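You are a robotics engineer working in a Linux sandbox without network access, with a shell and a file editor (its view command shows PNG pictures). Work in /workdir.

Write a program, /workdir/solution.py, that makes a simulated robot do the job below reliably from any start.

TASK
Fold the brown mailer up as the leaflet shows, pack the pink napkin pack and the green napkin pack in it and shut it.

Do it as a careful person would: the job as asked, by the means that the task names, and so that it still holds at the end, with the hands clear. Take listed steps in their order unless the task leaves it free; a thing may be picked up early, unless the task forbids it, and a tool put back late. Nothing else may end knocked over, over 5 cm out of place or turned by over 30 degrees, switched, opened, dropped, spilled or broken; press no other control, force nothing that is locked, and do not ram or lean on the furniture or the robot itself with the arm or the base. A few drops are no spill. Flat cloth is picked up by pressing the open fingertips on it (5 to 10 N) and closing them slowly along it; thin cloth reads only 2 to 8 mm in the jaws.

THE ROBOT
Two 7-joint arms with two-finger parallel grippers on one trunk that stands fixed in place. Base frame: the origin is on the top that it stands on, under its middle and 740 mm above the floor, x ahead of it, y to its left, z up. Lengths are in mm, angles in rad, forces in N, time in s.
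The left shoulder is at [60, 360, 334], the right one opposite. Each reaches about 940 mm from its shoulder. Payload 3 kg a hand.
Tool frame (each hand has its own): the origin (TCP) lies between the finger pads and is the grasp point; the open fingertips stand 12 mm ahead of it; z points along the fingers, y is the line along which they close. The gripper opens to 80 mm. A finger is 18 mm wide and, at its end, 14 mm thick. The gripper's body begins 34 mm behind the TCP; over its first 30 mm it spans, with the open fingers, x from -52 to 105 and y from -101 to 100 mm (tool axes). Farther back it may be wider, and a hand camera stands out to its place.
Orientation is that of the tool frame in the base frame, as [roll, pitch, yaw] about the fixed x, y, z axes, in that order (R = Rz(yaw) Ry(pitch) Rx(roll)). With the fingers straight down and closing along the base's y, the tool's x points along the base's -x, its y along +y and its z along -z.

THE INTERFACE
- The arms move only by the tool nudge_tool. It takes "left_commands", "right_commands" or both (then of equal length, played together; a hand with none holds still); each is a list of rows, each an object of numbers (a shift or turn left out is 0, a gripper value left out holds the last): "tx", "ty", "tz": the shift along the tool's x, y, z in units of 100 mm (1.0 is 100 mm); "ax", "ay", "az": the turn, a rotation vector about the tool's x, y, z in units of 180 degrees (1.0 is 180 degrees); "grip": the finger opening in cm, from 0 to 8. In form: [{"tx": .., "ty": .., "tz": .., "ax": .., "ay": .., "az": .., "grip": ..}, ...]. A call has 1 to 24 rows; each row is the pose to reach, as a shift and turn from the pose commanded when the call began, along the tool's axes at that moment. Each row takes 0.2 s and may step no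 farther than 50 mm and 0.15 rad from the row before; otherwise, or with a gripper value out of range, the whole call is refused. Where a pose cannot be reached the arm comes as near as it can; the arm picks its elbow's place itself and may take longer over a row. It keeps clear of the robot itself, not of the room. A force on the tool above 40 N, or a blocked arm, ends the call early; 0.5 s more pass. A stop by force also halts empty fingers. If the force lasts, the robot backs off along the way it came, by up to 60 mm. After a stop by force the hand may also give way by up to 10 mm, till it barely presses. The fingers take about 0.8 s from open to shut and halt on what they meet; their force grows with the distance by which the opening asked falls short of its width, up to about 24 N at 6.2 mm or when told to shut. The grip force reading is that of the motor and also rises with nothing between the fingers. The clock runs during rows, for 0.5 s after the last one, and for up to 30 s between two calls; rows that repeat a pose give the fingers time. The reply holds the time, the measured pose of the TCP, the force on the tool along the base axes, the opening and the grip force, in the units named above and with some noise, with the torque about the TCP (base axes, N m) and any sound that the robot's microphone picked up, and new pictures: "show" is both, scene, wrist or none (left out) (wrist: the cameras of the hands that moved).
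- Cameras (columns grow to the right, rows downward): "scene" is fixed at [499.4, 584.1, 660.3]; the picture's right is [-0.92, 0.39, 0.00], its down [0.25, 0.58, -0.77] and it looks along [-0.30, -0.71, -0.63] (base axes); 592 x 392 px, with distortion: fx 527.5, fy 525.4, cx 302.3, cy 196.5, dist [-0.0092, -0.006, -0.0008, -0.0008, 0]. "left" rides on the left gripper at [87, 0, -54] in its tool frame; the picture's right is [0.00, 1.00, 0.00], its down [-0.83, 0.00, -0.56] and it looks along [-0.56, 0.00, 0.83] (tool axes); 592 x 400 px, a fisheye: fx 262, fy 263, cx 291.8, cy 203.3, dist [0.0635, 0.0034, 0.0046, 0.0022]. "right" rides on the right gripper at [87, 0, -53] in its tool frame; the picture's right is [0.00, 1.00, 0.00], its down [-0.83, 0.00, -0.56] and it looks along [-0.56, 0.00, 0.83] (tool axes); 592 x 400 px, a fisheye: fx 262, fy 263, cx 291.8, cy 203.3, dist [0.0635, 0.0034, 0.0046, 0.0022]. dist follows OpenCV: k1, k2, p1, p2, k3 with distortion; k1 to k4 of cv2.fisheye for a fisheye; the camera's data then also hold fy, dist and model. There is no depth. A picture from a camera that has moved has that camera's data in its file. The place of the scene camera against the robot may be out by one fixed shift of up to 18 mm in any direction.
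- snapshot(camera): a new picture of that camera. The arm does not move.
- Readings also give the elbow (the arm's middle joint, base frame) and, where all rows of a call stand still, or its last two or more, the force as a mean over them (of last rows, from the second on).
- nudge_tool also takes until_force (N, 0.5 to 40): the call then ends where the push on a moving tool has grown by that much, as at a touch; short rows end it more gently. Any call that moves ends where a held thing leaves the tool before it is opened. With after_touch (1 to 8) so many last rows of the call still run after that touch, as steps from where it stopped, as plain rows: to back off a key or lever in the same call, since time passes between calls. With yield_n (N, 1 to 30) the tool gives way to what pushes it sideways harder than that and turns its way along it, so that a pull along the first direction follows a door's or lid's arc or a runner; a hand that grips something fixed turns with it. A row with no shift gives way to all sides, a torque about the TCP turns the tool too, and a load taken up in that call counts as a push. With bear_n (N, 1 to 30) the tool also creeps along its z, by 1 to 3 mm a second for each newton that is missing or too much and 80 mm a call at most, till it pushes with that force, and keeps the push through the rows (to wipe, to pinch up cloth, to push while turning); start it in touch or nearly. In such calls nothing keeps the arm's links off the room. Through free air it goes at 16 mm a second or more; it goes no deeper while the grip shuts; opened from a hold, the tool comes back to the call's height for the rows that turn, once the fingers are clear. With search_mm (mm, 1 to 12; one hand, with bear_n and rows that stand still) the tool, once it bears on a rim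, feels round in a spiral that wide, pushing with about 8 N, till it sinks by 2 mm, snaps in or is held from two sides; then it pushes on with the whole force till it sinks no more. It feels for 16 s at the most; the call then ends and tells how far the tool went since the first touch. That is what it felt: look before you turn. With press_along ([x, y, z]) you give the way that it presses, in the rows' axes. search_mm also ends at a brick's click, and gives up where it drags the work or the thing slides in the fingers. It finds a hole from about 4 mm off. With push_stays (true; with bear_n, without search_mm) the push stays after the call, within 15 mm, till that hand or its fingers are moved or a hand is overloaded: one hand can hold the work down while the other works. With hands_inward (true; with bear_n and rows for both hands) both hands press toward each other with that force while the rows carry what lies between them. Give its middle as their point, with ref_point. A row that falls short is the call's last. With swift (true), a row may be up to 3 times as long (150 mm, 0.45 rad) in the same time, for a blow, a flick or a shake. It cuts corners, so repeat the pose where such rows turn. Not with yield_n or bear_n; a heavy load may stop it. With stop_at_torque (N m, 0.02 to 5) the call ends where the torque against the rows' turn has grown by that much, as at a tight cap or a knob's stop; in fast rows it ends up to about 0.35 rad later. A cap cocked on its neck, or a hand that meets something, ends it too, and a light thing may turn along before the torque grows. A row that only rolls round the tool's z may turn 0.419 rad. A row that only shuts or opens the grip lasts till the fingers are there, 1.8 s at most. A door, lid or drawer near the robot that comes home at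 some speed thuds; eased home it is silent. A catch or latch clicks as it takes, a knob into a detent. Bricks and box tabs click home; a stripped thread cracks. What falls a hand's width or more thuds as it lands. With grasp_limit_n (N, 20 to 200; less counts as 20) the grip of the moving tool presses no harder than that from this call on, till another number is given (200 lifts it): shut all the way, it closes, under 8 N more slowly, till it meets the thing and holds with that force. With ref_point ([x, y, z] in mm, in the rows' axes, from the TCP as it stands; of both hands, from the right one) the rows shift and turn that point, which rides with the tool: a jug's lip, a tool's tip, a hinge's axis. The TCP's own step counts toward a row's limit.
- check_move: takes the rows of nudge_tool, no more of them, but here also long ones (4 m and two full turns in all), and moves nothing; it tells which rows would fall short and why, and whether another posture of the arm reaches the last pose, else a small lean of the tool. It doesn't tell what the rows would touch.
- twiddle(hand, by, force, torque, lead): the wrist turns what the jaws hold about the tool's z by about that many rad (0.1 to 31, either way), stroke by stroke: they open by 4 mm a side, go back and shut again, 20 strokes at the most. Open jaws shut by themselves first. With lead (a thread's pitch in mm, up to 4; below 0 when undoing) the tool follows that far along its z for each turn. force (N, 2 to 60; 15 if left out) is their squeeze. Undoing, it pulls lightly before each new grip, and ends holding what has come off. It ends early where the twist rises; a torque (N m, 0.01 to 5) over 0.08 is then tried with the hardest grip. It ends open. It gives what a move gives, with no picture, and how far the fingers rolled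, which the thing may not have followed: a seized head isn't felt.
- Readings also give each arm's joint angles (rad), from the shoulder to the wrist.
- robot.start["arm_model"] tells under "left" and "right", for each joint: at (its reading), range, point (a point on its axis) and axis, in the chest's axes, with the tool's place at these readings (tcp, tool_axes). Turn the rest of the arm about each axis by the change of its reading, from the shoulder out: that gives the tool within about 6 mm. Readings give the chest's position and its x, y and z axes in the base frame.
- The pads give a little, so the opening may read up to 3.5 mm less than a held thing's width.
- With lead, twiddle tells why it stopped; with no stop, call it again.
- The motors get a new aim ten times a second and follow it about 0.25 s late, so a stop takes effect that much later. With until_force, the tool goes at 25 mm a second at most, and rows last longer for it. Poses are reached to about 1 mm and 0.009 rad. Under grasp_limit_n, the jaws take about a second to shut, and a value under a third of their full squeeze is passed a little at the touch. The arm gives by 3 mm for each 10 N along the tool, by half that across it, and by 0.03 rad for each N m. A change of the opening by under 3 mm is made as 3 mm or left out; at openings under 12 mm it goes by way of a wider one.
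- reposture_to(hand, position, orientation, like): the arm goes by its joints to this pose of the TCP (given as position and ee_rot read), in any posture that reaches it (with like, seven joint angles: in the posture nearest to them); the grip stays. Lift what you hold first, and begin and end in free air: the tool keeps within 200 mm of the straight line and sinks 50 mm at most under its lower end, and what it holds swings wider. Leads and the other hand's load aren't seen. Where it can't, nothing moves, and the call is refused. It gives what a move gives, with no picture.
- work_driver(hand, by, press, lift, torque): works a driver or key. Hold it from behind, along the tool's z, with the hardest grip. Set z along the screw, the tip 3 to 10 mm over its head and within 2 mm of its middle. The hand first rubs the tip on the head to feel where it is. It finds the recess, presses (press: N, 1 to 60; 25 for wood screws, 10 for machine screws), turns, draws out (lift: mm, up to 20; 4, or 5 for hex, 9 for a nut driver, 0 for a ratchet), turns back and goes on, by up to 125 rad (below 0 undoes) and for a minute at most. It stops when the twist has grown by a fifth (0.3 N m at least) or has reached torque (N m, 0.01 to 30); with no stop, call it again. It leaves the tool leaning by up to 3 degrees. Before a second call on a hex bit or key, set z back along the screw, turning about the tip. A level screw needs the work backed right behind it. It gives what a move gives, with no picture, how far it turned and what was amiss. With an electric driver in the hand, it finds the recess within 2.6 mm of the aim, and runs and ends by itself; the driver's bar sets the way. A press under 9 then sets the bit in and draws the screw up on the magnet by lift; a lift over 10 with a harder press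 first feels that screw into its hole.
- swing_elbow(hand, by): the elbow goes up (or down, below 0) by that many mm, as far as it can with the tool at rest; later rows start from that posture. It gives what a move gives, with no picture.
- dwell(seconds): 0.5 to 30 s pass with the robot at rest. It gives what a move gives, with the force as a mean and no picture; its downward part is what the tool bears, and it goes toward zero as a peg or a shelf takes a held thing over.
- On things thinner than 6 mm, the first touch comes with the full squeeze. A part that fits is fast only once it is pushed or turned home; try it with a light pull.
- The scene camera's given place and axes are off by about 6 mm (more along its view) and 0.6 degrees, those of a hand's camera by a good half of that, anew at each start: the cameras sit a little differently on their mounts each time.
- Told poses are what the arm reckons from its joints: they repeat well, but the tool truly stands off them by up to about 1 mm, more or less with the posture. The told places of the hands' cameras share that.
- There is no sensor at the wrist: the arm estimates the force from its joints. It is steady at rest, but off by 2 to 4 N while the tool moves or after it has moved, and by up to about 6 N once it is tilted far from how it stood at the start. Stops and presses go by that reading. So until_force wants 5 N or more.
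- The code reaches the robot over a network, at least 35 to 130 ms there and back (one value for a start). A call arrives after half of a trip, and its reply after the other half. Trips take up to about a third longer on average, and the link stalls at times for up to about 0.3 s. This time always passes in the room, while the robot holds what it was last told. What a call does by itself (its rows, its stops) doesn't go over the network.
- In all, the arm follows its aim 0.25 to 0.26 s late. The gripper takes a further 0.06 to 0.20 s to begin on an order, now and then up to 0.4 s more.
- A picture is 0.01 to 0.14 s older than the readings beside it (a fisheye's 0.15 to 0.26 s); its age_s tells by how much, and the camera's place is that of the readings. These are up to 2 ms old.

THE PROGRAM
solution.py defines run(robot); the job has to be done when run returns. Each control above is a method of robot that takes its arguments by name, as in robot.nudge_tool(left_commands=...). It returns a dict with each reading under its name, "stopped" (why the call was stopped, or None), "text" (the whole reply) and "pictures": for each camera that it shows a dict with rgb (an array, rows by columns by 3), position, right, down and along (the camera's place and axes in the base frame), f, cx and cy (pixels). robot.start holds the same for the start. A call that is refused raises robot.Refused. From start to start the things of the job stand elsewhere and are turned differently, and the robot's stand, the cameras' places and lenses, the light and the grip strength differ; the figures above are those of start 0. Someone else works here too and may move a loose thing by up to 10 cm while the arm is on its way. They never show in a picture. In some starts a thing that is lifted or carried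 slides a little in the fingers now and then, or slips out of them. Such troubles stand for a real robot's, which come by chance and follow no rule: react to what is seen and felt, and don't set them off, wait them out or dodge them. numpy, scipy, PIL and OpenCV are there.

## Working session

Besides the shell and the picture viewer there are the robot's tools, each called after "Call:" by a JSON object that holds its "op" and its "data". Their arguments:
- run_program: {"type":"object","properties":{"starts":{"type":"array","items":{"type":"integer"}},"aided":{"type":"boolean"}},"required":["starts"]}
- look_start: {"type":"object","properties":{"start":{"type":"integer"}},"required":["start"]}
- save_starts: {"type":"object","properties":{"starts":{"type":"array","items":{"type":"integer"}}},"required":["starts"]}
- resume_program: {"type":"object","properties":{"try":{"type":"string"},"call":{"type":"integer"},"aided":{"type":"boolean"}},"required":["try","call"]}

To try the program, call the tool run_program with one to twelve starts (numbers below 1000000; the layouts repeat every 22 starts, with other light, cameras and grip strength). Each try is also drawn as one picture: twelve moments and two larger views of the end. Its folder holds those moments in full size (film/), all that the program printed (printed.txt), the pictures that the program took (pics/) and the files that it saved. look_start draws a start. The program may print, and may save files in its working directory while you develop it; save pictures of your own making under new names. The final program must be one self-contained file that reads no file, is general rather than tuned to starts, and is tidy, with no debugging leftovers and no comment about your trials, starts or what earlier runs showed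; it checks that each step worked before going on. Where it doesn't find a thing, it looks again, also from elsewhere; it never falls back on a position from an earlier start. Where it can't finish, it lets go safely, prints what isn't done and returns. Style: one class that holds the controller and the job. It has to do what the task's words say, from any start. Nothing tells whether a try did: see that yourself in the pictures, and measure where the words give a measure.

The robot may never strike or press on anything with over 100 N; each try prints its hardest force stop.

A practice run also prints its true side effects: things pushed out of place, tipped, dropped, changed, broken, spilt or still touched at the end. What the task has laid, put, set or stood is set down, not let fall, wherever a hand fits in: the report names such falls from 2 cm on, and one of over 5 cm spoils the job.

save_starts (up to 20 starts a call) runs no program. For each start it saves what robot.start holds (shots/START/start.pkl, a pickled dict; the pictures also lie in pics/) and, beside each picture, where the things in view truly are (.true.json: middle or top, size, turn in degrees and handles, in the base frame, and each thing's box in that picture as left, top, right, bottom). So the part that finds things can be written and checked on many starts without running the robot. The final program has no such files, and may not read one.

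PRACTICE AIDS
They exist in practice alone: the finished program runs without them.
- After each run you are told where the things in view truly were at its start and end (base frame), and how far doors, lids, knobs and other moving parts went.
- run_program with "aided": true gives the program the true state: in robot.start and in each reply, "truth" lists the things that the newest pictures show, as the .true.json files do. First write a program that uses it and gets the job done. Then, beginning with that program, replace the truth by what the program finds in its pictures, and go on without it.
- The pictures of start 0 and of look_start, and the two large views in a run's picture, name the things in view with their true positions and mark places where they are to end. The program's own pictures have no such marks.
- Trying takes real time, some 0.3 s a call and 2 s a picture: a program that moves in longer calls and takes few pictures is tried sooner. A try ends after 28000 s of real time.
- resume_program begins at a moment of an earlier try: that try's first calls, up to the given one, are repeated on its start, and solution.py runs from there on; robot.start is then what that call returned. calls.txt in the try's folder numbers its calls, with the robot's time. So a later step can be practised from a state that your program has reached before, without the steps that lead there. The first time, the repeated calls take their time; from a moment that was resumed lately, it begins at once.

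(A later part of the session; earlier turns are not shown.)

```bash
cd /workdir/dev; cat parts/3_move.py parts/5_strokes.py
```

```text
    # ---------------------------------------------------------------- moving

    def call(self, control, **arguments):
        reply = getattr(self.robot, control)(**arguments)
        self.reading.update(reply)
        return reply

    def measured(self, hand):
        turn = Rotation.from_euler("xyz", self.reading[f"{hand}_ee_rot"]).as_rotvec(degrees=True)
        return pose(self.reading[f"{hand}_position"], turn)

    def opening(self, hand):
        return self.reading[f"{hand}_gripper_width"]

    def wait(self, seconds):
        self.call("dwell", seconds=seconds)

    def move(self, hand, leg, step=40, turn=8, frame=None, laden=False, **options):
        """Take the tool along a leg (of the mailer's frame, unless told), by such steps a row.

        Gives what was heard. Unless the hand is laden, card may come and go between its fingers.
        """
        frame = lying(self.place) if frame is None else frame
        rows = [(self.aim[hand], None)]
        for aim, gap in leg:
            rows += [(part, gap) for part in between(rows[-1][0], frame @ aim, step, turn)]
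        rows, heard = rows[1:], ""
        while rows:
            batch = rows[:24]
            reply = self.call("nudge_tool", **{f"{hand}_commands": [self.row(hand, *row) for row in batch]}, **options)
            heard += str(reply.get("heard") or "")
            stop = reply["stopped"]
            if stop:
                self.aim[hand] = self.measured(hand)
                if laden or "left the tool" not in stop:
                    raise Setback(f"the {hand} hand was {stop}")
                rows = rows[np.argmin([sum(distance(self.aim[hand], aim)) for aim, _ in batch]):]
                continue
            self.aim[hand], rows = batch[-1][0], rows[24:]
            give = 5 + 0.4 * np.linalg.norm(reply[f"{hand}_contact_force"])
            if distance(self.aim[hand], self.measured(hand))[0] > give:
                self.aim[hand] = self.measured(hand)
                raise Setback(f"the {hand} hand fell short of its aim")
        return heard

    def row(self, hand, aim, gap):
        change = np.linalg.inv(self.aim[hand]) @ aim
        turn = Rotation.from_matrix(change[:3, :3]).as_rotvec() / np.pi
        row = dict(zip(("tx", "ty", "tz", "ax", "ay", "az"), map(float, [*change[:3, 3] / 100, *turn])))
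        return row if gap is None else {**row, "grip": float(gap) / 10}

    def grip(self, hand, gap, **options):
        return self.move(hand, [(self.aim[hand], gap)], frame=EYE, **options)

    def rise(self, hand, height):
        self.move(hand, shifted([(self.aim[hand], None)], z=height), step=25, frame=EYE)

    def route(self, hand, goal):
        """Postures that lead from the present one to goal, clear of everything."""
        start = self.joints(hand)
        ends = self.as_right(hand, self.link_frames(np.array([start, goal]))[:, 8])
        lifts = np.array([pose(lift) for lift in ((0, 0, 80), (0, 0, 170), (80, 0, 170), (-60, 0, 170),
                                                  (0, 80, 170), (0, -80, 170))])
        lifted = np.vstack([self.follow(hand, np.tile(joints, (len(lifts), 1)), lifts @ end, 6)[0]
                            for joints, end in zip((start, goal), ends)])
        aloft = np.array([tipped((x, -SIDES[hand] * y, 360), 0, (-1, 0))
                          for x, y in grid((330, 480), (0, 250, 500))])
        high = np.vstack([self.posture(hand, aloft, 0), self.home_posture()])
        rolled = [np.append(joints[:6], roll) for joints in high for roll in (start[6], goal[6])]
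        nodes = np.array([start, goal, *lifted, *rolled])
        boxes = self.pack_boxes(self.carried) + ([] if self.place is None else self.card_boxes(lying(self.place)))
        other = self.balls(OTHER[hand], self.joints(OTHER[hand]))

        def gaps(joints):
            balls = self.balls(hand, joints)
            return np.stack([self.clearance(joints, balls), self.ball_gaps(balls, other).min((-1, -2)),
                             self.box_gap(balls[:, OUTER], BALL_RADIUS[OUTER] + 45 * bool(self.carried), boxes),
                             self.table_gap(balls, HAND) - 10], -1), balls[:, HAND].mean(1)

        def gaps_between(first, second):
            """The gaps along a way, and the gaps to be expected so near to its tight ends."""
            found, points = gaps(np.linspace(first, second, int(np.abs(second - first).max() * 24) + 3))
            away = np.linalg.norm(points[:, None] - end_points, axis=-1)
            return found, (end_gaps + 0.12 * away[..., None]).min(1)

        end_gaps, end_points = gaps(nodes[:2])
        length = np.abs(nodes[:, None] - nodes).max(-1) + 0.8
        known = {}
        for wanted, give in ((1.5 * AMPLE, 2), (AMPLE / 1.5, 6), (5, 12)):
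            barred = np.zeros(length.shape, bool)
            while True:
                total, before = dijkstra(length * ~barred, indices=0, return_predecessors=True)
                if np.isinf(total[1]):
                    break
                way = [1]
                while way[0]:
                    way.insert(0, before[way[0]])
                for pair in zip(way, way[1:]):
                    if pair not in known:
                        known[pair] = gaps_between(*nodes[list(pair)])
                    if (known[pair][0] < np.minimum(known[pair][1] - give, wanted)).any():
                        barred[pair] = True
                        break
                else:
                    return nodes[way[1:]]
        raise Setback(f"the {hand} arm finds no free way")

    def take_posture(self, hand, joints, like=None):
        aim = self.as_right(hand, self.link_frames(joints)[8])
        reply = self.call("reposture_to", hand=hand, position=aim[:3, 3].tolist(),
                          orientation=Rotation.from_matrix(aim[:3, :3]).as_euler("xyz").tolist(),
                          like=(joints if like is None else like).tolist())
        self.aim[hand] = self.measured(hand) if reply["stopped"] else aim
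        if reply["stopped"]:
            raise Setback(f"the {hand} arm was stopped: {reply['stopped']}")

    def travel(self, hand, goal):
        """Go through free air to a posture."""
        if np.abs(goal - self.joints(hand)).max() < 0.03:
            return
        for joints in self.route(hand, goal):
            self.take_posture(hand, joints)
        error = self.joints(hand) - goal
        if np.abs(error).max() > 0.06:
            self.take_posture(hand, goal, goal - error)

    def resting(self, hand):
        return np.abs(self.joints(hand) - self.home_posture()).max() < 0.25

    def rest(self, *hands):
        for hand in hands:
            if not self.resting(hand):
                self.travel(hand, self.home_posture())

    # ---------------------------------------------------------------- strokes

    @staticmethod
    def view_stroke(target, bearing, tilt, away):
        """Look at a point from so far away, from that bearing and so far off the vertical."""
        toward, (cos, sin) = cos_sin(bearing), cos_sin(tilt)
        aim = tipped((0, 0, 0), tilt - 26, toward)
        lens = np.array([*(target + away * sin * np.array(toward)), away * cos])
        return [[(pose(lens - carry(aim, LENS[None])[0]) @ aim, 80)]]

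    @staticmethod
    def drag_stroke(start, way, camera):
        """Draw the flat blank along by two fingertips that lean the way they go."""
        down = [(tipped((*start, 4), 20 * camera, camera * unit(way)), 60)]
        end = shifted(down, *way)
        return [shifted(down, z=90), shifted(down, z=8), down, end, shifted(end, z=90)]

    @staticmethod
    def wall_stroke(hinge, out, length, angles, camera):
        """Get a pad under a wall where it juts over the table's edge, and push the wall up."""
        def behind(angle):
            lean = np.interp(angle, (30, 90), (45, 26))
            cos, sin = cos_sin(angle)
            down_cos, down_sin = cos_sin(max(angle, 90 - lean))
            depth = np.interp(angle, (0, 60), (14, 12 + length / 20))
            corner = hinge + np.multiply(out, length * cos - depth * down_cos + 1.5 * sin)
            return jaws((*corner, 1.5 + length * sin - depth * down_sin - 1.5 * cos), lean, out, camera, 27), 54

        under, *push = [behind(angle) for angle in np.arange(angles[1], angles[0] - 1, -6)[::-1]]
        back = [behind(angle) for angle in np.linspace(angles[1], SET * angles[1] - 8, 6)[1:]]
        aside = np.multiply(out, 40)
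        return [shifted([under], *aside, 90), shifted([under], *aside) + [under], push, back + shifted(back, *aside, 55)]

    @staticmethod
    def press_stroke(x, y, camera):
        """Press the blank on the table with the open fingertips."""
        down = [(tipped((x, y, -4), 0, camera), 80)]
        return [shifted(down, z=100), shifted(down, z=15), down]

    @staticmethod
    def wall_hold(x, lean, camera=-1):
        """Take the front wall from above."""
        hold = [(tipped((x, -59, 27 + lean / 3), -camera * lean, (camera, 0)), 0)]
        down = shifted(hold, y=-21, z=42, gap=72) + shifted(hold, y=-21, gap=72)
        return [shifted(hold, y=-40, z=75, gap=72), down, shifted(hold, y=-8, gap=34) + shifted(hold, gap=18) + hold, shifted(hold, z=-4)]

    @staticmethod
    def front_ear_stroke():
        def behind(angle):
            cos, sin = cos_sin(angle)
            off = 1.5 + 14 * abs(sin) + 8.75 * abs(cos)
            return tipped((94.8 + 36 * cos + off * sin, -59 + 36 * sin - off * cos, 32), 0, (0, -1)), 0

        start, back = [behind(-22)], [behind(angle) for angle in (130, 110, 90, 62)]
        return [shifted(start, z=55), start, [behind(angle) for angle in range(0, 151, 15)], back + shifted(back, z=55)]

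    @staticmethod
    def swing_stroke(hinge, height, widest, lean, gap):
        """Fold a flap at the side of the lid or the back wall forward, turning the hand with it."""
        def behind(angle, radius=39):
            cos, sin = cos_sin(angle)
            turned_cos, turned_sin = cos_sin(np.clip(angle, 0, 90))
            out, back = np.array([turned_cos, -turned_sin, 0]), np.array([turned_sin, turned_cos, 0])
            touch = np.array([hinge + radius * cos + 1.5 * sin, 62 - radius * sin + 1.5 * cos, height])
            corner = 8 * np.clip((angle - 90) / 15, 0, 1)
            return tipped(touch + (14 + gap / 2) * back + corner * out, np.interp(angle, (45, 90), (27, lean)), out[:2]), gap

        start, back = [behind(-25)], [behind(angle) for angle in (125, 105, 85, 62)]
        return [shifted(start, x=25, z=45), start, [behind(angle) for angle in np.linspace(0, widest, 11)],
                back + shifted(back, x=20, y=-20, z=50)]

    @staticmethod
    def roll_stroke(y=-8):
        """Raise the side flap, fold it over the ears and pinch its tabs into their slots."""
        def finger(x, z, lean, gap=0):
            """The outer corner of the leading finger."""
            return jaws((x, y, z), lean, (1, 0), 1, -14 - gap / 2), gap

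        def flap(angle, lean):
            cos, sin = cos_sin(angle)
            radius = max(116 - angle / 5, 106)
            return finger(98.2 + radius * cos, 1.3 + radius * sin, lean)

        def over(angle, radius, lean, gap):
            cos, sin = cos_sin(angle)
            return finger(95 + radius * cos + 1.5 * sin, 63 + radius * sin - 1.5 * cos, lean, gap)

        def pinch(gap, lean, z, ask=None):
            """The outer pad lies on the outer wall; below z = 18 the palm presses on the wall top."""
            point = (99.9 + 18 * max(0, -cos_sin(lean)[1]), y, z)
            return jaws(point, lean, (1, 0), 1, gap / 2), gap if ask is None else ask

        under = [flap(22, 30)]
        lift = [flap(angle, lean) for angle, lean in ((30, 30), (40, 30), (50, 28), (60, 24), (70, 18), (80, 12), (90, 6))]
        fold = [over(*step) for step in ((105, 42, 0, 0), (120, 42, 0, 0), (135, 42, 0, 0), (150, 48, 0, 20),
                                         (165, 48, 0, 45), (178, 48, 0, 70))]
        down = [(jaws((x, y, z), 0, (1, 0), 1), gap) for x, z, gap in ((92, 45, 70), (92, 32, 70), (94.7, 26, 50))]
        squeeze = [pinch(gap, lean, 24) for gap, lean in ((30, -8), (23, -8), (18, 0), (14, 5), (12, 8), (12, 0))]
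        lock = ([pinch(12, 0, 15.5)] + [pinch(9.5, 0, 15.5, 0)] * 6 + [pinch(9.5, 0, 9, 0)] + [pinch(12, 0, 9)] * 6
                + [pinch(16, 0, 9)] * 4)
        loose = [pinch(16, 0, 22)] + shifted(squeeze, gap=44)
        return [shifted(under, x=25, z=60), shifted(under, x=25) + under, lift, fold, down, squeeze, lock, loose,
                shifted(loose, z=70)]

    @staticmethod
    def lid_point(lid, tuck=0, reach=0):
        """The middle of the card so far past the tuck's crease, as y and z."""
        (lid_cos, lid_sin), (cos, sin) = cos_sin(lid), cos_sin(lid + tuck)
        return np.array([59 - LID * lid_sin - reach * sin, 60.2 + LID * lid_cos + reach * cos])

    def kink_stroke(self, camera):
        """Take the tuck between the pads and bend it forward."""
        def held(lid, tuck, gap=0):
            return jaws((50, *self.lid_point(lid, tuck, 24)), lid + tuck, (0, -1), camera), gap

        lid = self.angles["lid"]
        start = [held(lid, -lid, 60)]
        kink = [held(-16 * share, 48 * share) for share in (0.25, 0.5, 0.75, 1)]
        back = [held(4, 26), held(1, 27, 50)]
        return [shifted(start, z=60), start, shifted(start, gap=20) + shifted(start, gap=0), kink,
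                back + shifted(back, y=-20, z=60)]

    def tuck_stroke(self, camera):
        """Fold the kinked tuck under the palm."""
        def palmed(lid, tuck, short=0):
            """The tuck's edge lies on the palm, well ahead of its middle."""
            ahead = np.interp(tuck, (30, 70), (14, 30))
            aim = jaws((0, *self.lid_point(lid, tuck, TUCK)), max(0, lid + tuck - 90), (0, -1), camera, ahead)
            return aim @ pose((0, 0, 46 - short)), 80

        lid, tuck = self.angles["lid"], self.angles["tuck"]
        start = [palmed(lid, tuck, 8)]
        fold = [palmed(np.interp(angle, (tuck, 55), (lid, 9)), angle) for angle in np.linspace(tuck, 116, 9)]
        back = [palmed(7, 88), palmed(4, 66)]
        return [shifted(start, z=60), start, fold, back + shifted(back, z=70)]

    def lid_stroke(self, camera):
        """Pinch tuck and lid together, carry them round till the tuck is in, and press the lid down."""
        def on_tuck(lid, tuck, reach, gap, lean=0):
            touch = self.lid_point(lid, tuck, reach) + 1.5 * np.array(cos_sin(lid + tuck))
            return jaws((0, *touch), lean, (0, -1), camera, gap / 2), gap

        def on_lid(lid, back, gap, lean=0):
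            touch = self.lid_point(lid) + back * np.array(cos_sin(lid - 90)) + 1.5 * np.array(cos_sin(lid))
            return jaws((0, *touch), lean, (0, -1), camera, -gap / 2), gap

        def pinched(lid, lean, tuck=128, reach=33):
            """The pose and the gap, and how far from the crease the rear fingertip lies on the lid."""
            (lid_cos, lid_sin), (cos, sin) = cos_sin(lid - lean), cos_sin(lid + tuck - lean)
            back = (-reach * cos - 1.5 * (sin - lid_sin)) / lid_cos
            aim, gap = on_lid(lid, back, reach * sin + back * lid_sin + 1.5 * (lid_cos - cos), lean)
            return (aim, gap - 2), back

        lid, tuck = self.angles["lid"], self.angles["tuck"]
        start = [on_tuck(lid, tuck, 30, 70)]
        mount = [on_tuck(2, 88, 33, 60), on_tuck(3, 105, 33, 44), on_tuck(5, 118, 33, 33), pinched(8, 0)[0]]
        ride = [pinched(lid, np.clip(lid - 30, 0, 34))[0] for lid in range(12, 73, 3)]
        back = pinched(72, 34)[1]
        loose = [on_lid(73, back, gap, lean) for gap, lean in zip(np.linspace(ride[-1][1] + 4, 70, 12), np.linspace(31, 0, 12))]
        shut = [on_lid(lid, back, 70) for lid in range(75, 93, 2)]
        return [shifted(start, z=50), start, mount, ride, loose, shut, shifted(shut, z=80)]

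    @staticmethod
    def pick_stroke(end, lean):
        """Take a pack by its long sides, nearer to one end."""
        down = [(tipped((22 * end, 0, 4 + abs(lean) / 6), lean, (end, 0)), 80)]
        return [shifted(down, z=90), shifted(down, z=24), down]

    @staticmethod
    def stow_stroke(x, rear=74.5, low=4, height=21):
        """Bring a pack that reaches so far behind and below the fingertips in along the back wall."""
        down = [(tipped((x, 57.5 - rear, height), 0, (0, -1)), 0)]
        over = shifted(down, z=67 + low - height)
        loose = shifted(down, z=0.5, gap=60)
        return [shifted(over, y=-40, z=45), shifted(over, y=-20) + over, down, loose,
                shifted(loose, z=50) + shifted(loose, y=-40, z=95)]
```

```bash
cd /workdir/dev; cat parts/6_job.py
```

```text
    # ---------------------------------------------------------------- placing the mailer

    def stations(self, tasks):
        """Places and tasks, best first: roomy for the arms, and near to where the mailer lies."""
        places = np.vstack([self.place, grid(range(190, 640, 25), range(-400, 401, 40), range(-180, 180, 15))])
        way = np.hypot(*(places - self.place)[:, :2].T) + np.abs(wrap(places[:, 2] - self.place[2]))
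        cost = way / 100 + 5 * (way > 0)
        found = []
        for task in tasks:
            bound = np.minimum(self.room(places) + 10, AMPLE)
            bound[0] = AMPLE
            bound = np.minimum(bound, self.jut(lying(places), task))
            hand, strokes, holds, _ = task
            for arm, ways in [(OTHER[hand], holds)] * bool(holds) + [(hand, ways) for ways in strokes]:
                live = bound > 0
                ends = [[[way[index][-1] for index in (0, len(way) // 2)]] for way in ways]
                firsts = [self.sweep(arm, lying(places[live])[:, None] @ end[0][0][0], lying(places[live])[:, None])[0]
                          for end in ends]
                bound[live] = np.minimum(bound[live], np.max(firsts, (0, 2)))
            order = np.argsort(cost - bound)
            order = order[bound[order] > 0]
            for start in range(0, min(len(order), 1000), 48):
                chunk = order[start:start + 48]
                if len(found) > 2 and bound[chunk[0]] - cost[chunk[0]] < found[2][0] + 2 + start / 48:
                    break
                value = np.minimum(self.plan(lying(places[chunk]), task)[0], bound[chunk])
                found += [(gap - cost[index], places[index], task) for gap, index in zip(value, chunk) if gap > 0]
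                found.sort(key=lambda entry: -entry[0])
        return [entry[1:] for entry in found]

    def haul_plan(self, goal):
        """The best way to slide the mailer to goal by its front wall."""
        share = np.linspace(0, 1, 17)[:, None]
        routes = []
        turn = wrap(goal[2] - self.place[2])
        for swing in {turn, turn - 360 * np.sign(turn) * (abs(turn) > 110)}:
            straight = self.place + share * np.append(goal[:2] - self.place[:2], swing)
            routes += [straight + np.sin(np.pi * share) ** 0.7 * (*bow, 0)
                       for bow in grid((0, -50, 50, 110, 170), (0, -90, 90, -180, 180))]
        routes = np.array(routes)
        room = self.room(routes)
        room = (room - np.minimum(room[:, [0, -1]].min(1, keepdims=True) - 15, 0)).min(1) + 5
        length = np.linalg.norm(np.diff(routes, axis=1), axis=-1).sum(1)
        keep = np.argsort(length / 60 - np.minimum(room, AMPLE))[:16]
        frames, best = lying(routes[keep]), (-999,)
        for hand, x, camera in itertools.product(HANDS, (-42, 42), (-1, 1)):
            stroke = self.wall_hold(x, 0, camera)
            above, hold = stroke[0][0][0], stroke[-1][-1][0]
            paths = np.concatenate([frames[:, :1] @ above, frames @ hold, frames[:, -1:] @ above], 1)
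            least, first, _ = self.solo_sweep(hand, paths, frames[:, [0, *range(len(share)), -1]])
            gap = np.minimum(least, np.minimum(room[keep, None], AMPLE) + AMPLE / 2)
            score = gap - length[keep, None] / 60 - np.abs(SWIVELS)
            route, swivel = np.unravel_index(score.argmax(), score.shape)
            if min(gap[route, swivel], room[keep[route]]) > 0 and score[route, swivel] > best[0]:
                best = (score[route, swivel], hand, stroke, first[route, swivel], routes[keep[route]])
        return best[1:]

    def check_wall(self, hand):
        self.grip(hand, 0)
        if not 0.6 < self.opening(hand) < 12:
            raise Setback("the card is not between the fingers")

    def take_wall(self, hand, stroke, joints):
        above, down, hold = stroke[:3]
        self.travel(hand, joints)
        self.glance(hand)
        self.move(hand, above + down, step=25)
        self.move(hand, hold, step=2)
        self.check_wall(hand)

    def leave_wall(self, hand, stroke):
        self.move(hand, shifted(stroke[2], z=1, gap=34) + stroke[2][:1] + stroke[1][1:], step=3)
        self.move(hand, stroke[1][:1] + stroke[0], step=20)

    def haul(self, hand, stroke, joints, route):
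        self.rest(OTHER[hand])
        self.take_wall(hand, stroke, joints)
        self.move(hand, [(frame @ stroke[2][-1][0], 0) for frame in lying(route)], step=16, turn=4.5, frame=EYE)
        self.place = route[-1]
        self.leave_wall(hand, stroke)

    def prepare(self, tasks):
        """Bring the mailer to where one of the tasks can be done; give its hand and choices."""
        for _ in range(3):
            gap, choices, task = max(((*self.plan(lying(self.place)[None], task), task) for task in tasks),
                                     key=lambda plan: plan[0][0])
            if gap[0] > AMPLE / 2:
                return task[0], choices
            for place, task in self.stations(tasks)[:8]:
                if np.array_equal(place, self.place):
                    return task[0], self.plan(lying(place)[None], task)[1]
                haul = self.haul_plan(place)
                if haul:
                    self.haul(*haul)
                    self.find_mailer()
                    gap, choices = self.plan(lying(self.place)[None], task)
                    if gap[0] > 0:
                        return task[0], choices
                    break
        raise Setback("there is no place where the arms can do the next step")

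    # ---------------------------------------------------------------- folding

    def alone(self, ways, frame=None, hands=HANDS, **angles):
        """Take the hand that suits a stroke best to its start; gives the hand and the way."""
        mailer = EYE if self.place is None else lying(self.place)
        change = EYE if frame is None else np.linalg.inv(mailer) @ frame
        ways = [[[(change @ aim, gap) for aim, gap in leg] for leg in way] for way in ways]
        now, self.angles = self.angles, {**self.angles, **angles}
        plans = [(*self.plan(mailer[None], (hand, [ways], [], [])), hand) for hand in hands]
        self.angles = now
        gap, choices, hand = max(plans, key=lambda plan: plan[0][0] - 5 * self.resting(plan[2]))
        if gap[0] < 0:
            raise Setback("no arm reaches the place")
        self.rest(OTHER[hand])
        self.travel(hand, choices[1][1])
        return hand, choices[1][0]

    def drag(self, shift):
        """Slide the flat blank by about this shift; the fingertips slip half of their way."""
        length = np.linalg.norm(shift)
        way = lying(self.place)[:2, :2].T @ unit(shift) * min(2 * length, length + 50, 150)
        starts = [start for start in grid((0, -50, 50), (30, -20)) if np.abs(start + 0.6 * way).max() < 105]
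        hand, (above, near, down, end, away) = self.alone(
            [self.drag_stroke(start, way, camera) for start in starts for camera in (-1, 1)])
        self.glance(hand)
        self.move(hand, above + near, step=25)
        self.move(hand, down, step=1.5)
        eased = (self.measured(hand) - self.aim[hand])[2, 3] - 1.5
        try:
            self.move(hand, shifted(down, z=eased) + shifted(end, z=eased), step=5)
        except Setback:
            pass
        self.rise(hand, 90)
        self.place = self.place + (*(0.55 * lying(self.place)[:2, :2] @ way), 0)

    def push_wall(self, hand, stroke, joints, **angles):
        above, under, push, away = stroke
        self.travel(hand, joints)
        self.move(hand, above + under, step=15)
        self.angles.update(angles)
        self.move(hand, push, step=10)
        self.wait(4)
        self.move(hand, away, step=20)

    def raise_wall(self, hand, choices, **angles):
        ((above, near, down), joints), work = choices
        holder = OTHER[hand]
        self.rest(hand)
        self.travel(holder, joints)
        self.glance(holder)
        self.move(holder, above + near, step=25)
        self.move(holder, down, step=2)
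        self.push_wall(hand, *work, **angles)
        self.move(holder, above, step=20)

    def raise_front(self):
        push = self.wall_stroke((68, -59), (0, -1), 58.5, (-13, 143), -1)
        tasks = [(hand, [[mirrored(push, side)]],
                  [mirrored(self.press_stroke(-95, 20, (0, camera)), side) for camera in (1, -1)],
                  [(68 * side, -117, -JUT), (-95 * side, 20, 30)])
                 for hand in HANDS for side in (-1, 1)]
        for _ in range(8):
            frames = lying(self.place)[None]
            gap, choices, task = max(((*self.plan(frames, task), task) for task in tasks), key=lambda plan: plan[0][0])
            if gap[0] > 3:
                return self.raise_wall(task[0], choices, **{"front wall": 82})
            edge = self.table[np.argmin(self.table[:, 2] - self.table[:, :2] @ self.place[:2])]
            self.drag(edge[:2] * (14 - self.jut(frames, task)[0]))
            self.find_mailer()
        raise Setback("the blank does not slide to the table's edge")

    def raise_back(self):
        pushes = [self.wall_stroke((-45, 59), (0, 1), 225, (-10, 146), camera) for camera in (1, -1)]
        self.raise_wall(*self.prepare([
            (hand, [[mirrored(push, side) for push in pushes]], [mirrored(self.press_stroke(-195, 0, (-1, 0)), side)],
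             [(-45 * side, 275, -JUT), (-195 * side, -47, 3), (-195 * side, 47, 3)]) for hand, side in SIDES.items()]), **{"back wall": 78, "lid": 7})

    def fold_flap(self, hand, stroke, joints, name, angle):
        above, start, fold, away = stroke
        self.travel(hand, joints)
        self.move(hand, above + start, step=15)
        self.angles[f"{hand} {name}"] = angle
        self.move(hand, fold, step=8, turn=6)
        self.wait(4)
        self.move(hand, away, step=15)

    def side_task(self, side, strokes):
        sign = SIDES[side]
        return (side, [[mirrored(way, sign) for way in ways] for ways in strokes],
                [mirrored(self.wall_hold(-70, lean), sign) for lean in (0, 22)],
                [(210 * sign, -8, -JUT), (98 * sign, -8, 5), (-70 * sign, -59, 20)])

    def fold_side(self):
        sides = [side for side in SIDES if self.angles[f"{side} outer wall"] < 80]
        strokes = [[self.front_ear_stroke()], [self.swing_stroke(94.8, 28, 150, 27, gap) for gap in (80, 30)],
                   [self.wall_stroke((98.2, -8), (1, 0), 121, (-8, 70), 1)], [self.roll_stroke()]]
        hand, ((hold, hold_joints), front, back, flap, (roll, joints)) = self.prepare(
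            [self.side_task(side, strokes) for side in sides])
        holder = OTHER[hand]
        self.rest(hand)
        self.take_wall(holder, hold, hold_joints)
        self.move(holder, hold[3], step=2)
        self.fold_flap(hand, *front, "front ear", 88)
        self.fold_flap(hand, *back, "back ear", 88)
        self.push_wall(hand, *flap, **{f"{hand} outer wall": 38})
        above, under, lift, fold, down, squeeze, lock, loose, away = roll
        self.travel(hand, joints)
        self.move(hand, above + under, step=12)
        self.angles.update({f"{hand} {name}": 90 for name in ("outer wall", "wall top", "inner wall", "front ear", "back ear")})
        self.angles.update({"front wall": 89, "back wall": 89})
        self.move(hand, lift, step=9)
        self.move(hand, fold, step=5)
        self.move(hand, down, step=4)
        heard = self.move(hand, squeeze, step=1.2, turn=2)
        for _ in range(3):
            heard += self.move(hand, lock, step=1.6)
            if heard.count("click") >= 2:
                break
        self.move(hand, loose, step=5)
        self.move(hand, away, step=20)
        self.rest(hand)
        self.leave_wall(holder, hold)

    def fold_wing(self):
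        sides = [side for side in SIDES if self.angles[f"{side} wing"] < WING_SET]
        swings = [self.swing_stroke(86, 112, 156, 10, gap) for gap in (80, 40)]
        hand, ((hold, hold_joints), wing) = self.prepare(
            [(side, [[mirrored(way, SIDES[side]) for way in swings]],
              [mirrored(self.wall_hold(*hold), SIDES[side]) for hold in ((-5, 22), (-45, 0, 1))], INLAND) for side in sides])
        holder = OTHER[hand]
        self.rest(hand)
        self.take_wall(holder, hold, hold_joints)
        self.move(holder, hold[3], step=2)
        self.fold_flap(hand, *wing, "wing", 92)
        self.rest(hand)
        self.leave_wall(holder, hold)

    def kink_tuck(self):
        ways = [self.kink_stroke(camera) for camera in (1, -1)]
        hand, ((wall, wall_joints), (stroke, joints)) = self.prepare(
            [(side, [[mirrored(way, sign) for way in ways]],
              [mirrored(self.wall_hold(*hold), sign) for hold in ((-5, 22), (-20, 12, 1), (-5, 22, 1))], INLAND)
             for side, sign in SIDES.items()])
        above, down, hold, kink, away = stroke
        holder = OTHER[hand]
        self.rest(hand)
        self.take_wall(holder, wall, wall_joints)
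        self.move(holder, wall[3], step=2)
        self.travel(hand, joints)
        self.move(hand, above + down, step=15)
        self.move(hand, hold, step=2)
        self.check_wall(hand)
        self.angles.update(tuck=22, lid=1.5)
        self.move(hand, kink, step=5, turn=3)
        self.wait(4)
        self.move(hand, away, step=5, turn=4)
        self.rest(hand)
        self.leave_wall(holder, wall)

    def fold_tuck(self):
        ways = [self.tuck_stroke(camera) for camera in (1, -1)]
        hand, (above, start, fold, away) = self.alone(ways, tuck=100)
        self.glance(hand)
        self.move(hand, above + start, step=10)
        self.angles.update(tuck=62, lid=2)
        self.move(hand, fold[:4], step=3, turn=4)
        self.move(hand, fold[4:], step=4, turn=4)
        self.wait(4)
        self.move(hand, away, step=10, turn=6)

    def shut_lid(self):
        hand, (above, start, mount, ride, loose, shut, away) = self.alone([self.lid_stroke(camera) for camera in (1, -1)], lid=90, tuck=90)
        self.glance(hand)
        self.move(hand, above + start, step=8)
        self.angles.update(lid=90, tuck=89)
        self.move(hand, mount, step=4)
        for part in (ride[:6], ride[6:11], ride[11:16], ride[16:]):
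            self.move(hand, part, step=4, turn=2)
        self.move(hand, loose, step=3)
        self.move(hand, shut, step=3)
        self.wait(4)
        self.move(hand, away, step=10)

    # ---------------------------------------------------------------- packing

    def pick(self, hand, colour, stroke, joints):
        """Take up a pack; gives its pose in the tool's frame."""
        above, near, down = stroke
        self.rest(OTHER[hand])
        self.travel(hand, joints)
        self.move(hand, above, frame=lying(self.packs[colour]))
        planned, place = self.packs[colour], self.match_pack([self.shoot(hand)], colour)
        if place is None:
            raise Setback(f"the {colour} pack is not where it was")
        place[2] = planned[2] + wrap(2 * (place[2] - planned[2])) / 2
        self.packs[colour], frame = place, lying(place)
        if (np.abs(place - planned) > (15, 15, 12)).any():
            raise Setback(f"the {colour} pack has been moved")
        self.move(hand, above + near, step=20, frame=frame)
        self.move(hand, down, step=5, frame=frame, until_force=15)
        self.grip(hand, 0)
        self.carried = colour
        self.check_load(hand)
        self.move(hand, shifted(down, z=90, gap=0), step=15, frame=frame, laden=True)
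        self.check_load(hand)
        return np.linalg.inv(down[0][0])

    def check_load(self, hand):
        if abs(self.opening(hand) - PACK[1]) > 9:
            raise Setback(f"the {self.carried} pack is not in the hand")

    def remoteness(self, places):
        """How far places lie from the stretch of the table where the mailer is folded."""
        return np.linalg.norm(places[..., :2] - (self.table[self.table[:, 0].argmax(), 2] - 100, 0), axis=-1)

    def parking(self, hand, colour, stroke):
        """The worth of the best free spot for a pack, the spot, and the first posture there."""
        spots = grid(range(120, 640, 20), range(-760, 761, 20), [0])
        mailer = carry(lying(self.place), np.vstack(list(self.outlines(self.angles).values()))) * (1, 1, 0)
        spots = spots[np.min([
            self.on_table(spots) - 68, self.clutter_gap(spots[:, None], 75),
            self.box_gap(spots[:, None], 85, self.pack_boxes(colour) + ARM_FEET + POST),
            np.linalg.norm(spots[:, None] - mailer, axis=-1).min(1) - 110], 0) > 0]
        reach = np.linalg.norm(spots - self.as_right(hand, pose(SHOULDER))[:3, 3], axis=1)
        spots = spots[(reach > 290) & (reach < 760)]
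        worth = np.minimum(self.remoteness(spots), 540) - np.linalg.norm(spots[:, :2] - self.packs[colour][:2], axis=1) / 20
        upright = self.pick_stroke(np.sign(stroke[0][0][0][0, 3]), 0)
        for index in np.argsort(-worth)[::2]:
            places = spots[index] + grid([0], [0], range(0, 360, 45))
            least, first, _ = self.solo_sweep(hand, lying(places)[:, None] @ self.landmarks(stroke + upright),
                                              np.tile(lying(self.place), (len(places), 1, 1, 1)))
            score = np.minimum(least, 1.5 * AMPLE) - 2 * np.abs(SWIVELS) - 2 * np.abs(first[..., 6] + 0.8)
            best = np.unravel_index(score.argmax(), score.shape)
            if least[best] > AMPLE:
                return worth[index], places[best[0]], first[best]
        return -999, None, None

    def set_down(self, hand, stroke, spot, joints):
        above, near, down = stroke
        self.travel(hand, joints)
        self.check_load(hand)
        self.move(hand, shifted(above, gap=0) + shifted(near, gap=0), step=15, frame=lying(spot), laden=True)
        self.move(hand, shifted(down, z=1, gap=0), step=5, frame=lying(spot))
        self.packs[self.carried], self.carried = spot, None
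        self.move(hand, shifted(down, z=1.5) * 5, frame=lying(spot))
        self.move(hand, above, step=20, frame=lying(spot))

    def park(self, colour):
        """Lay a pack out of the mailer's way, where it is easy to take up again."""
        plans = []
        for hand in HANDS:
            ease, stroke, joints = self.grasp_plan(hand, colour, (0, -25, 25))
            if stroke:
                worth, *spot = self.parking(hand, colour, stroke)
                plans.append((worth + 3 * ease, hand, stroke, joints, spot))
        if not plans or max(plan[0] for plan in plans) < 0:
            raise Setback(f"no arm can lay the {colour} pack aside")
        _, hand, stroke, joints, spot = max(plans, key=lambda plan: plan[0])
        self.pick(hand, colour, stroke, joints)
        self.set_down(hand, stroke, *spot)
        place = self.match_pack([self.shoot(hand)], colour)
        if place is None:
            raise Setback(f"the {colour} pack does not lie where it was laid")
        self.packs[colour] = place

    def stow(self, colour):
        """Lay a pack in the mailer, beside the other one."""
        grasps = {hand: self.grasp_plan(hand, colour, [0]) for hand in HANDS}
        easiest = max(grasp[0] for grasp in grasps.values())
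        if easiest == -999:
            return self.park(colour)
        other = next(iter(self.packed.values()), (-30, 0))
        x, height = -30 * np.sign(other[0]), 21 + 3 * (abs(other[0]) < 23)
        hand, (_, (_, joints)) = self.prepare([(hand, [[self.stow_stroke(x)]], [], INLAND)
                                               for hand in HANDS if grasps[hand][0] > easiest - 12])
        held = self.pick(hand, colour, *grasps[hand][1:])
        self.travel(hand, joints)
        self.check_load(hand)
        corners = self.pack_rings(self.match_load(hand, held))
        above, over, down, loose, away = self.stow_stroke(x, -corners[..., 0].min(), corners[..., 2].max() - 12, height)
        self.glance(hand)
        self.move(hand, above + over, step=8, laden=True)
        self.move(hand, down, step=5, until_force=15)
        self.packs[colour], self.carried = self.place.copy(), None
        self.move(hand, loose * 4)
        self.move(hand, away, step=15)
        self.find_pack(colour, self.place[:2])

    # ---------------------------------------------------------------- the job

    def rolled(self):
        return sum(self.angles[f"{side} outer wall"] > 80 for side in SIDES)

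    def let_go(self):
        """Free both hands and take them up and away."""
        for hand in HANDS:
            try:
                if self.carried and abs(self.opening(hand) - PACK[1]) < 9:
                    stroke = self.pick_stroke(1, 0)
                    self.rise(hand, max(0, 120 - self.aim[hand][2, 3]))
                    self.set_down(hand, stroke, *self.parking(hand, self.carried, stroke)[1:])
                elif self.aim[hand][2, 3] < 240:
                    back = [(self.aim[hand] @ pose((0, 0, -1)), min(80, self.opening(hand) + 24))]
                    self.move(hand, back * 4 + [(back[0][0] @ pose((0, 0, -45)), None)], step=10, frame=EYE)
                    self.rise(hand, np.clip(170 - self.aim[hand][2, 3], 20, 100))
            except (Setback, self.robot.Refused) as setback:
                print(f"While letting go: {setback}.")
        self.carried = None

    def until(self, done, what, action, colour=None, attempts=4):
        """Repeat an action until the pictures show that it has worked."""
        for _ in range(attempts):
            if done():
                return
            try:
                action(colour) if colour else action()
            except (Setback, self.robot.Refused) as setback:
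                print(f"Setback ({what}): {setback}.")
                near = min((self.aim[hand][:3, 3] for hand in HANDS), key=lambda point: point[2] + 999 * (point[2] > 335))[:2]
                self.let_go()
                if colour:
                    self.find_pack(colour, near)
            else:
                if colour and not self.rolled():
                    continue
            self.find_mailer()
        if not done():
            raise Setback(f"{what} did not work")

    def run(self):
        def folded(name, least):
            return lambda: min(angle for panel, angle in self.angles.items() if panel.endswith(name)) > least

        self.survey()
        for colour in sorted(self.packs, key=lambda colour: -self.remoteness(self.packs[colour])):
            self.until(lambda: self.remoteness(self.packs[colour]) > 440, f"laying the {colour} pack aside", self.park, colour)
        self.until(folded("front wall", 68), "raising the front wall", self.raise_front)
        self.until(folded("back wall", 62), "raising the back wall", self.raise_back)
        self.until(folded("outer wall", 80), "rolling the side walls", self.fold_side)
        for colour in COLOURS:
            self.until(lambda: colour in self.packed, f"packing the {colour} pack", self.stow, colour, 6)
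        self.until(folded("wing", WING_SET), "folding the lid's wings", self.fold_wing, attempts=5)
        self.until(folded("tuck", 14), "creasing the tuck", self.kink_tuck)
        self.until(folded("tuck", 50), "folding the tuck", self.fold_tuck)
        self.until(folded("lid", 85), "shutting the lid", self.shut_lid)
        self.rest(*HANDS)
```

```bash
cd /workdir/dev; cat parts/4_see.py
```

```text
    # ---------------------------------------------------------------- seeing

    def shoot(self, hand):
        self.wait(0.5)
        return self.develop(hand, self.call("snapshot", camera=hand)["pictures"][hand])

    def develop(self, hand, picture):
        """A picture with its camera's pose and with the kind of each pixel, told by its colour."""
        frame = np.eye(4)
        frame[:3] = np.column_stack([picture[key] for key in ("right", "down", "along", "position")])
        rgb = picture["rgb"].astype(np.float32)
        shot = {**picture, "hand": hand, "frame": frame, "rgb": rgb}
        smooth = cv2.GaussianBlur(rgb, (0, 0), 0.8) + 2
        tint = np.log(smooth[..., [0, 2]] / smooth[..., [1]])
        if hand not in self.table_tints:
            near = self.sample(tint, self.project(shot, grid(range(0, 280, 10), range(-700, 701, 10), [0])))
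            blueness = near[:, 1] - near[:, 0]
            self.table_tints[hand] = np.median(near[blueness > np.percentile(blueness, 90) - 0.1], 0)
        tint -= self.table_tints[hand]
        shot["kind"] = np.argmin([np.linalg.norm(tint - own, axis=-1) for own in TINTS], 0).astype(np.uint8) + 1
        shot["kind"][smooth.max(-1) < 30] = UNSEEN
        return shot

    def project(self, shot, points, mount=None):
        """The pixels at which a hand's fisheye camera shows points (..., 3)."""
        frame = shot["frame"] @ (self.mounts[shot["hand"]] if mount is None else mount)
        local = (points - frame[:3, 3]) @ frame[:3, :3]
        off = np.hypot(local[..., 0], local[..., 1]) + 1e-9
        angle = np.arctan2(off, local[..., 2])
        scale = angle * np.polyval([*shot["dist"][3::-1], 1], angle ** 2) / off
        return local[..., :2] * scale[..., None] * (shot["f"], shot["fy"]) + (shot["cx"], shot["cy"])

    @staticmethod
    def sample(image, pixels):
        """An image's values at pixels (..., 2): blended if they are floats, and 0 outside of it."""
        order = int(image.dtype.kind == "f")
        layers = [map_coordinates(layer, np.moveaxis(pixels[..., ::-1], -1, 0), order=order)
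                  for layer in np.moveaxis(np.atleast_3d(image), -1, 0)]
        return np.stack(layers, -1) if image.ndim == 3 else layers[0]

    @staticmethod
    def rings(outline, thickness):
        """Points round the lower and the upper face of a flat thing."""
        corners = np.array([*outline, outline[0]], float)
        way = np.append(0, np.linalg.norm(np.diff(corners, axis=0), axis=1).cumsum())
        steps = np.sort(np.append(way[:-1], np.linspace(0, way[-1], 65 - len(way))[:-1] + 1))
        ring = [np.interp(steps, way, values) for values in corners.T]
        return np.array([np.column_stack([*ring, np.full(len(steps), z)]) for z in (0, thickness)])

    def mailer_rings(self, place, angles):
        frames = self.panel_frames(angles)
        return carry(lying(place) @ np.array([[frames[name]] for name in PANELS]), self.blank_rings)

    @staticmethod
    def silhouette(shot, rings):
        """The pixels that flat things (n, 2 faces, k, 2) cover."""
        mask = np.zeros(shot["kind"].shape, np.uint8)
        for faces in np.round(np.clip(rings, -2000, 2000) * 16).astype(np.int32):
            for face in (*faces, np.vstack([faces[0, :1], faces[1]])):
                cv2.fillPoly(mask, [face], 1, shift=4)
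        return mask

    def edge_matches(self, shot, rings, kinds, reach):
        """Which points of the rings lie on the silhouette's edge, where it is seen, and its normals."""
        inner, outer = kinds
        along = np.roll(rings, -1, -2) - np.roll(rings, 1, -2)
        normals = unit(along[..., ::-1] * (1, -1) + 1e-9)
        normals *= np.sign((normals * (rings - rings.mean(-2, keepdims=True))).sum((-1, -2), keepdims=True))
        points, normals = rings.reshape(-1, 2), normals.reshape(-1, 2)
        mask = self.silhouette(shot, rings)
        index = np.flatnonzero(self.sample(mask, points + 1.3 * normals) + self.sample(mask, points + 4 * normals) == 0)
        steps = np.arange(-reach - 2, reach + 2.1, 0.5)
        kind = self.sample(shot["kind"], points[index, None] + steps[:, None] * normals[index, None])
        edges = np.isin(kind[:, :-8], inner) & np.isin(kind[:, 8:], outer)
        nearest = np.where(edges, np.abs(steps[4:-4]), 99).argmin(1)
        edges &= np.abs(np.arange(edges.shape[1]) - nearest[:, None]) < 8
        seen = edges.sum(1) > 1
        index, edges = index[seen], edges[seen]
        points, normals = points[index], normals[index]
        points = points + normals * (edges @ steps[4:-4] / edges.sum(1))[:, None]
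        colours = self.sample(shot["rgb"], points[:, None] + np.linspace(-2, 2, 9)[:, None] * normals[:, None])
        change = colours[:, :1] - colours[:, -1:]
        change -= change.mean(-1, keepdims=True)
        share = ((colours - colours[:, -1:]) * change).sum(-1) / ((change ** 2).sum(-1) + 1e-6)
        return index, points + normals * (np.clip(share, 0, 1).sum(1, keepdims=True) / 2 - 2.25), normals

    def fit(self, shots, kinds, drawn, guess, spread, reaches=(12, 6, 3)):
        """The values, near guess, for which the silhouette drawn(values, shot) meets the edges seen."""
        def misfit(values):
            errors = [((drawn(values, shot).reshape(-1, 2)[index] - points) * normals).sum(-1) + FRINGE
                      for shot, (index, points, normals) in zip(shots, matches)]
            return np.concatenate([*errors, 2 * (values - guess) / spread])

        values = guess = np.array(guess, float)
        for reach in reaches:
            matches = [self.edge_matches(shot, drawn(values, shot), kinds, reach) for shot in shots]
            values = least_squares(misfit, values, loss="cauchy", f_scale=reach / 4, x_scale=spread, max_nfev=6).x
        self.debug = (matches, misfit(values), values)
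        return values

    def mismatch(self, shot, rings, kinds):
        """The share of a silhouette in which the picture belies it."""
        mask = self.silhouette(shot, self.project(shot, rings))
        inner, outer = (np.isin(shot["kind"], kind) for kind in kinds)
        blobs = cv2.connectedComponents(inner.astype(np.uint8))[1]
        inner &= np.isin(blobs, blobs[inner & (mask > 0)])
        disc = np.ones((5, 5), np.uint8)
        wrong = (outer & (cv2.erode(mask, disc) > 0)) | (inner & (cv2.dilate(mask, disc) == 0))
        return (wrong.sum() + 1) / (inner[mask > 0].sum() + 1)

    def search_mailer(self, shots, middle, angles):
        """The place near middle at which the mailer's silhouette covers the card seen best."""
        def best_of(places):
            at = carry(lying(places), points)
            return places[np.argmax(sum(self.sample(image, self.project(shot, at)).sum(1)
                                        for image, shot in zip(worth, shots)))]

        points = np.vstack(list(self.outlines(angles, 70).values()))
        worth = [cv2.blur(cv2.dilate((shot["kind"] == BROWN) - np.isin(shot["kind"], ROOM).astype(np.float32),
                                     np.ones((7, 7))), (9, 9)) for shot in shots]
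        wide, narrow = range(-260, 261, 20), range(-15, 16, 5)
        places = [best_of(best_of(grid(wide, wide, [yaw]) + (*middle, 0)) + grid(narrow, narrow, (-4, 0, 4)))
                  for yaw in range(-180, 180, 12)]
        return min(places, key=lambda place: sum(
            self.mismatch(shot, self.mailer_rings(place, angles), (BROWN, ROOM)) for shot in shots))

    def calibrate(self, shots):
        """Find the flat blank, and how the cameras sit on the hands."""
        def mount(values, hand):
            own = values[3:].reshape(2, 6)[HANDS.index(hand)]
            return pose(own[:3], own[3:])

        flat = self.mailer_rings((0, 0, 0), self.angles)
        values = self.fit(
            shots, (BROWN, ROOM), lambda values, shot: self.project(
                shot, carry(lying(values[:3]), flat), mount(values, shot["hand"])),
            [*self.place] + [0] * 12, [50, 50, 20] + [4, 4, 4, 0.4, 0.4, 0.4] * 2, (12, 6, 3, 3))
        self.place, self.mounts = values[:3], {hand: mount(values, hand) for hand in HANDS}

    def map_table(self, shots):
        """Find the table's edges, and what else stands on it."""
        def seen_as(*kinds):
            return np.isin(views, kinds).any(0)

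        def opened(mask, size):
            return cv2.morphologyEx(mask.astype(np.uint8), cv2.MORPH_OPEN, np.ones((size // CELL | 1,) * 2, np.uint8))

        views = np.array([self.sample(shot["kind"], self.project(shot, MAP)) for shot in shots])
        count, blobs, stats, _ = cv2.connectedComponentsWithStats(opened(seen_as(TABLE) & ~seen_as(FLOOR), 14))
        top = np.isin(blobs, [blob for blob in range(1, count) if stats[blob, cv2.CC_STAT_AREA] * CELL ** 2 > 12000])
        if not top.any():
            raise Setback("the table is not to be seen")
        corners = cv2.boxPoints(cv2.minAreaRect(MAP[top][:, :2].astype(np.float32))).astype(float)
        normals = unit(corners + np.roll(corners, 1, 0) - 2 * corners.mean(0))
        self.table = np.column_stack([normals, (normals * corners).sum(1)])
        flat = carry(np.linalg.inv(lying(self.place)), MAP)[..., :2]
        blank = np.zeros((600, 600), np.uint8)
        for *_, outline in PANELS.values():
            cv2.fillPoly(blank, [np.int32(outline) + 300], 1)
        known = seen_as(TABLE, PINK, GREEN) | (self.sample(blank, flat + 300) > 0)
        known |= (self.box_gap(MAP[:, :, None], 0, POST + ARM_FEET) < 15) | (self.on_table(MAP) < 0)
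        unknown = opened(~known, 70)
        self.clutter = CELL * (cv2.distanceTransform(1 - unknown, cv2.DIST_L2, 5).clip(0, 999)
                               - cv2.distanceTransform(unknown, cv2.DIST_L2, 5))

    def match_mailer(self, shots):
        """Fit the mailer's place and folds to pictures; gives how badly they match."""
        def badness(place, angles):
            return np.mean([self.mismatch(shot, self.mailer_rings(place, angles), (BROWN, ROOM)) for shot in shots])

        def refined(place, angles):
            names = [name for name in PANELS if abs(angles[name]) > 3 or name in moved]
            values = self.fit(shots, (BROWN, ROOM), lambda values, shot: self.project(shot, self.mailer_rings(
                values[:3], {**angles, **dict(zip(names, values[3:]))})),
                [*place] + [angles[name] for name in names], [30, 30, 10] + [8 if name in moved else 2 for name in names])
            place, angles = values[:3], {**angles, **dict(zip(names, values[3:]))}
            return badness(place, angles), place, angles

        def refolded(place, angles):
            for name in moved * 2:
                angles = min(({**angles, name: angle} for angle in (angles[name], *range(0, 100, 12))),
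                             key=lambda trial: badness(place, trial) + abs(trial[name] - self.angles[name]) / 3e4)
            return refined(place, angles)

        moved = [name for name in PANELS if abs(self.angles[name] - self.seen_angles[name]) > 0.01]
        found = [refined(self.place, self.angles)]
        if found[0][0] > GOOD_MATCH:
            found.append(refolded(*found[0][1:]))
        for angles in [self.angles] + [self.seen_angles] * bool(moved):
            if min(entry[0] for entry in found) > GOOD_MATCH:
                found.append(refined(self.search_mailer(shots, self.place[:2], angles), angles))
                found.append(refolded(*found[-1][1:]))
        return min(found, key=lambda entry: entry[0])

    def pack_rings(self, frame):
        return carry(frame, self.rings(grid((-1, 1), (-1, 1))[[0, 1, 3, 2]] * PACK[:2] / 2, PACK[2]))[None]

    def match_pack(self, shots, colour):
        """The place of a pack that lies flat in the pictures, or None."""
        kind = PINK + COLOURS.index(colour)
        cells = MAP[::2, ::2] + (0, 0, 12)
        found = []
        for shot in shots:
            mask = (self.sample(shot["kind"], self.project(shot, cells)) == kind) & (self.on_table(cells) > -30)
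            mask = cv2.morphologyEx(mask.astype(np.uint8), cv2.MORPH_CLOSE, np.ones((5, 5), np.uint8))
            for contour in cv2.findContours(mask, cv2.RETR_EXTERNAL, cv2.CHAIN_APPROX_SIMPLE)[0]:
                middle, size, yaw = cv2.minAreaRect(cells[contour[:, 0, 1], contour[:, 0, 0], :2].astype(np.float32))
                odd = np.abs(np.sort(size)[::-1] - PACK[:2]).sum()
                if odd < 45:
                    found.append((odd, [*middle, yaw + 90 * (size[0] < size[1])], shot))
        if not found:
            return None
        _, place, shot = min(found, key=lambda entry: entry[0])
        return self.fit([shot], ((kind, WHITE), (*ROOM, BROWN)), lambda values, shot: self.project(
            shot, self.pack_rings(lying(values))), place, (10, 10, 10), (8, 4, 3))

    def match_load(self, hand, held):
        """How the pack sits in the hand; held is how it was taken."""
        def slid(values):
            return pose((values[0], 0, values[1]), (0, values[2], 0)) @ held

        shot = self.shoot(hand)
        kinds = (PINK + COLOURS.index(self.carried), WHITE), (*ROOM, BROWN)
        tcp = self.measured(hand)
        guess = min(grid(range(-18, 19, 6), (0, 6), range(-12, 37, 8)), key=lambda values: np.abs(values).sum() / 2e3
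                    + self.mismatch(shot, self.pack_rings(tcp @ slid(values)), (kinds[0][0], kinds[1])))
        return slid(self.fit([shot], kinds, lambda values, shot: self.project(
            shot, self.pack_rings(tcp @ slid(values))), guess, (5, 3, 5)))

    # ---------------------------------------------------------------- looking

    def view(self, target, bearings, tilt, away, frame=EYE, hands=HANDS):
        """A picture of a point, from the first of these bearings that an arm reaches with ease."""
        ways = [self.view_stroke(target, bearing, tilt, away) for bearing in bearings]
        return self.shoot(self.alone(ways, frame, hands)[0])

    def tour(self, *stops):
        """Pictures of the whole table from both hands; each stop is written for the right hand."""
        return [self.view((x, y * sign), [bearing * sign + turn for turn in (0, -20, 20)], tilt, away, hands=[hand])
                for hand, sign in SIDES.items() for (x, y), bearing, tilt, away in stops]

    def survey(self):
        for hand in HANDS:
            self.rise(hand, max(0, TALLEST + 72 - self.aim[hand][2, 3]))
        self.rest(*HANDS)
        for _ in range(3):
            shots = self.tour(*OVERVIEWS, ((190, 0), -50, 30, 520), ((190, 0), 50, 30, 520))
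            close = shots[1:4] + shots[5:]
            self.place = self.search_mailer(close[1::2], (150, 0), self.angles)
            self.calibrate(close)
            rings = self.mailer_rings(self.place, self.angles)
            if max(self.mismatch(shot, rings, (BROWN, ROOM)) for shot in close) < FAIR_MATCH:
                break
        else:
            raise Setback("the flat mailer is not to be seen")
        self.map_table(shots)
        for colour in COLOURS:
            self.packs[colour] = self.match_pack(shots, colour)
            if self.packs[colour] is None:
                del self.packs[colour]
                self.find_pack(colour)

    def find_mailer(self):
        """Look where the mailer lies now, and how far its creases have folded."""
        frame, shots = lying(self.place), []
        target, tilt = ((0, 30), 30) if self.angles["back wall"] > 10 else ((0, 60), 20)
        for turn in (0, -50, 50):
            shots.append(self.view(target, np.add((-90, -70, -110, -50, -130, -20, -160), turn), tilt, 470, frame))
            if self.angles["tuck"] > 10:
                shots.append(self.view((0, 10), (-10, -170, 20, 160, -35, -145), 45, 480, frame))
            badness, place, angles = self.match_mailer(shots)
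            if badness < (FAIR_MATCH if turn else GOOD_MATCH):
                self.place, self.angles, self.seen_angles = place, angles, dict(angles)
                return
            shots = shots[-2:]
        raise Setback("the mailer does not look as it should")

    def find_pack(self, colour, near=None):
        """Look for a pack near a point first, then all over the table, and note where it lies."""
        looks = [lambda: self.tour(*OVERVIEWS), lambda: self.tour(((190, -300), 20, 25, 500), ((190, 0), 0, 25, 500))]
        if near is not None:
            looks.insert(0, lambda: [self.view(near, range(-180, 180, 45), 15, 400)])
        for look in looks:
            try:
                place = self.match_pack(look(), colour)
            except Setback:
                continue
            if place is not None:
                return self.note_pack(colour, place)
        raise Setback(f"the {colour} pack is not to be seen")

    def note_pack(self, colour, place):
        own = carry(np.linalg.inv(lying(self.place)), np.array([(*place[:2], 0)]))[0, :2]
        self.packs.pop(colour, None)
        if self.rolled() == 2 and (np.abs(own) < (75, 45)).all():
            self.packed[colour] = own
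        else:
            self.packs[colour] = place

    def glance(self, hand):
        """Make sure that the mailer still lies where it was seen."""
        shot = self.shoot(hand)
        rings = self.mailer_rings((0, 0, 0), self.angles)
        place = self.fit([shot], (BROWN, ROOM), lambda values, shot: self.project(shot, carry(lying(values), rings)),
                         self.place, (8, 8, 3), (24, 12, 6))
        return place, self.mismatch(shot, carry(lying(self.place), rings), (BROWN, ROOM)), self.mismatch(shot, carry(lying(place), rings), (BROWN, ROOM))
```

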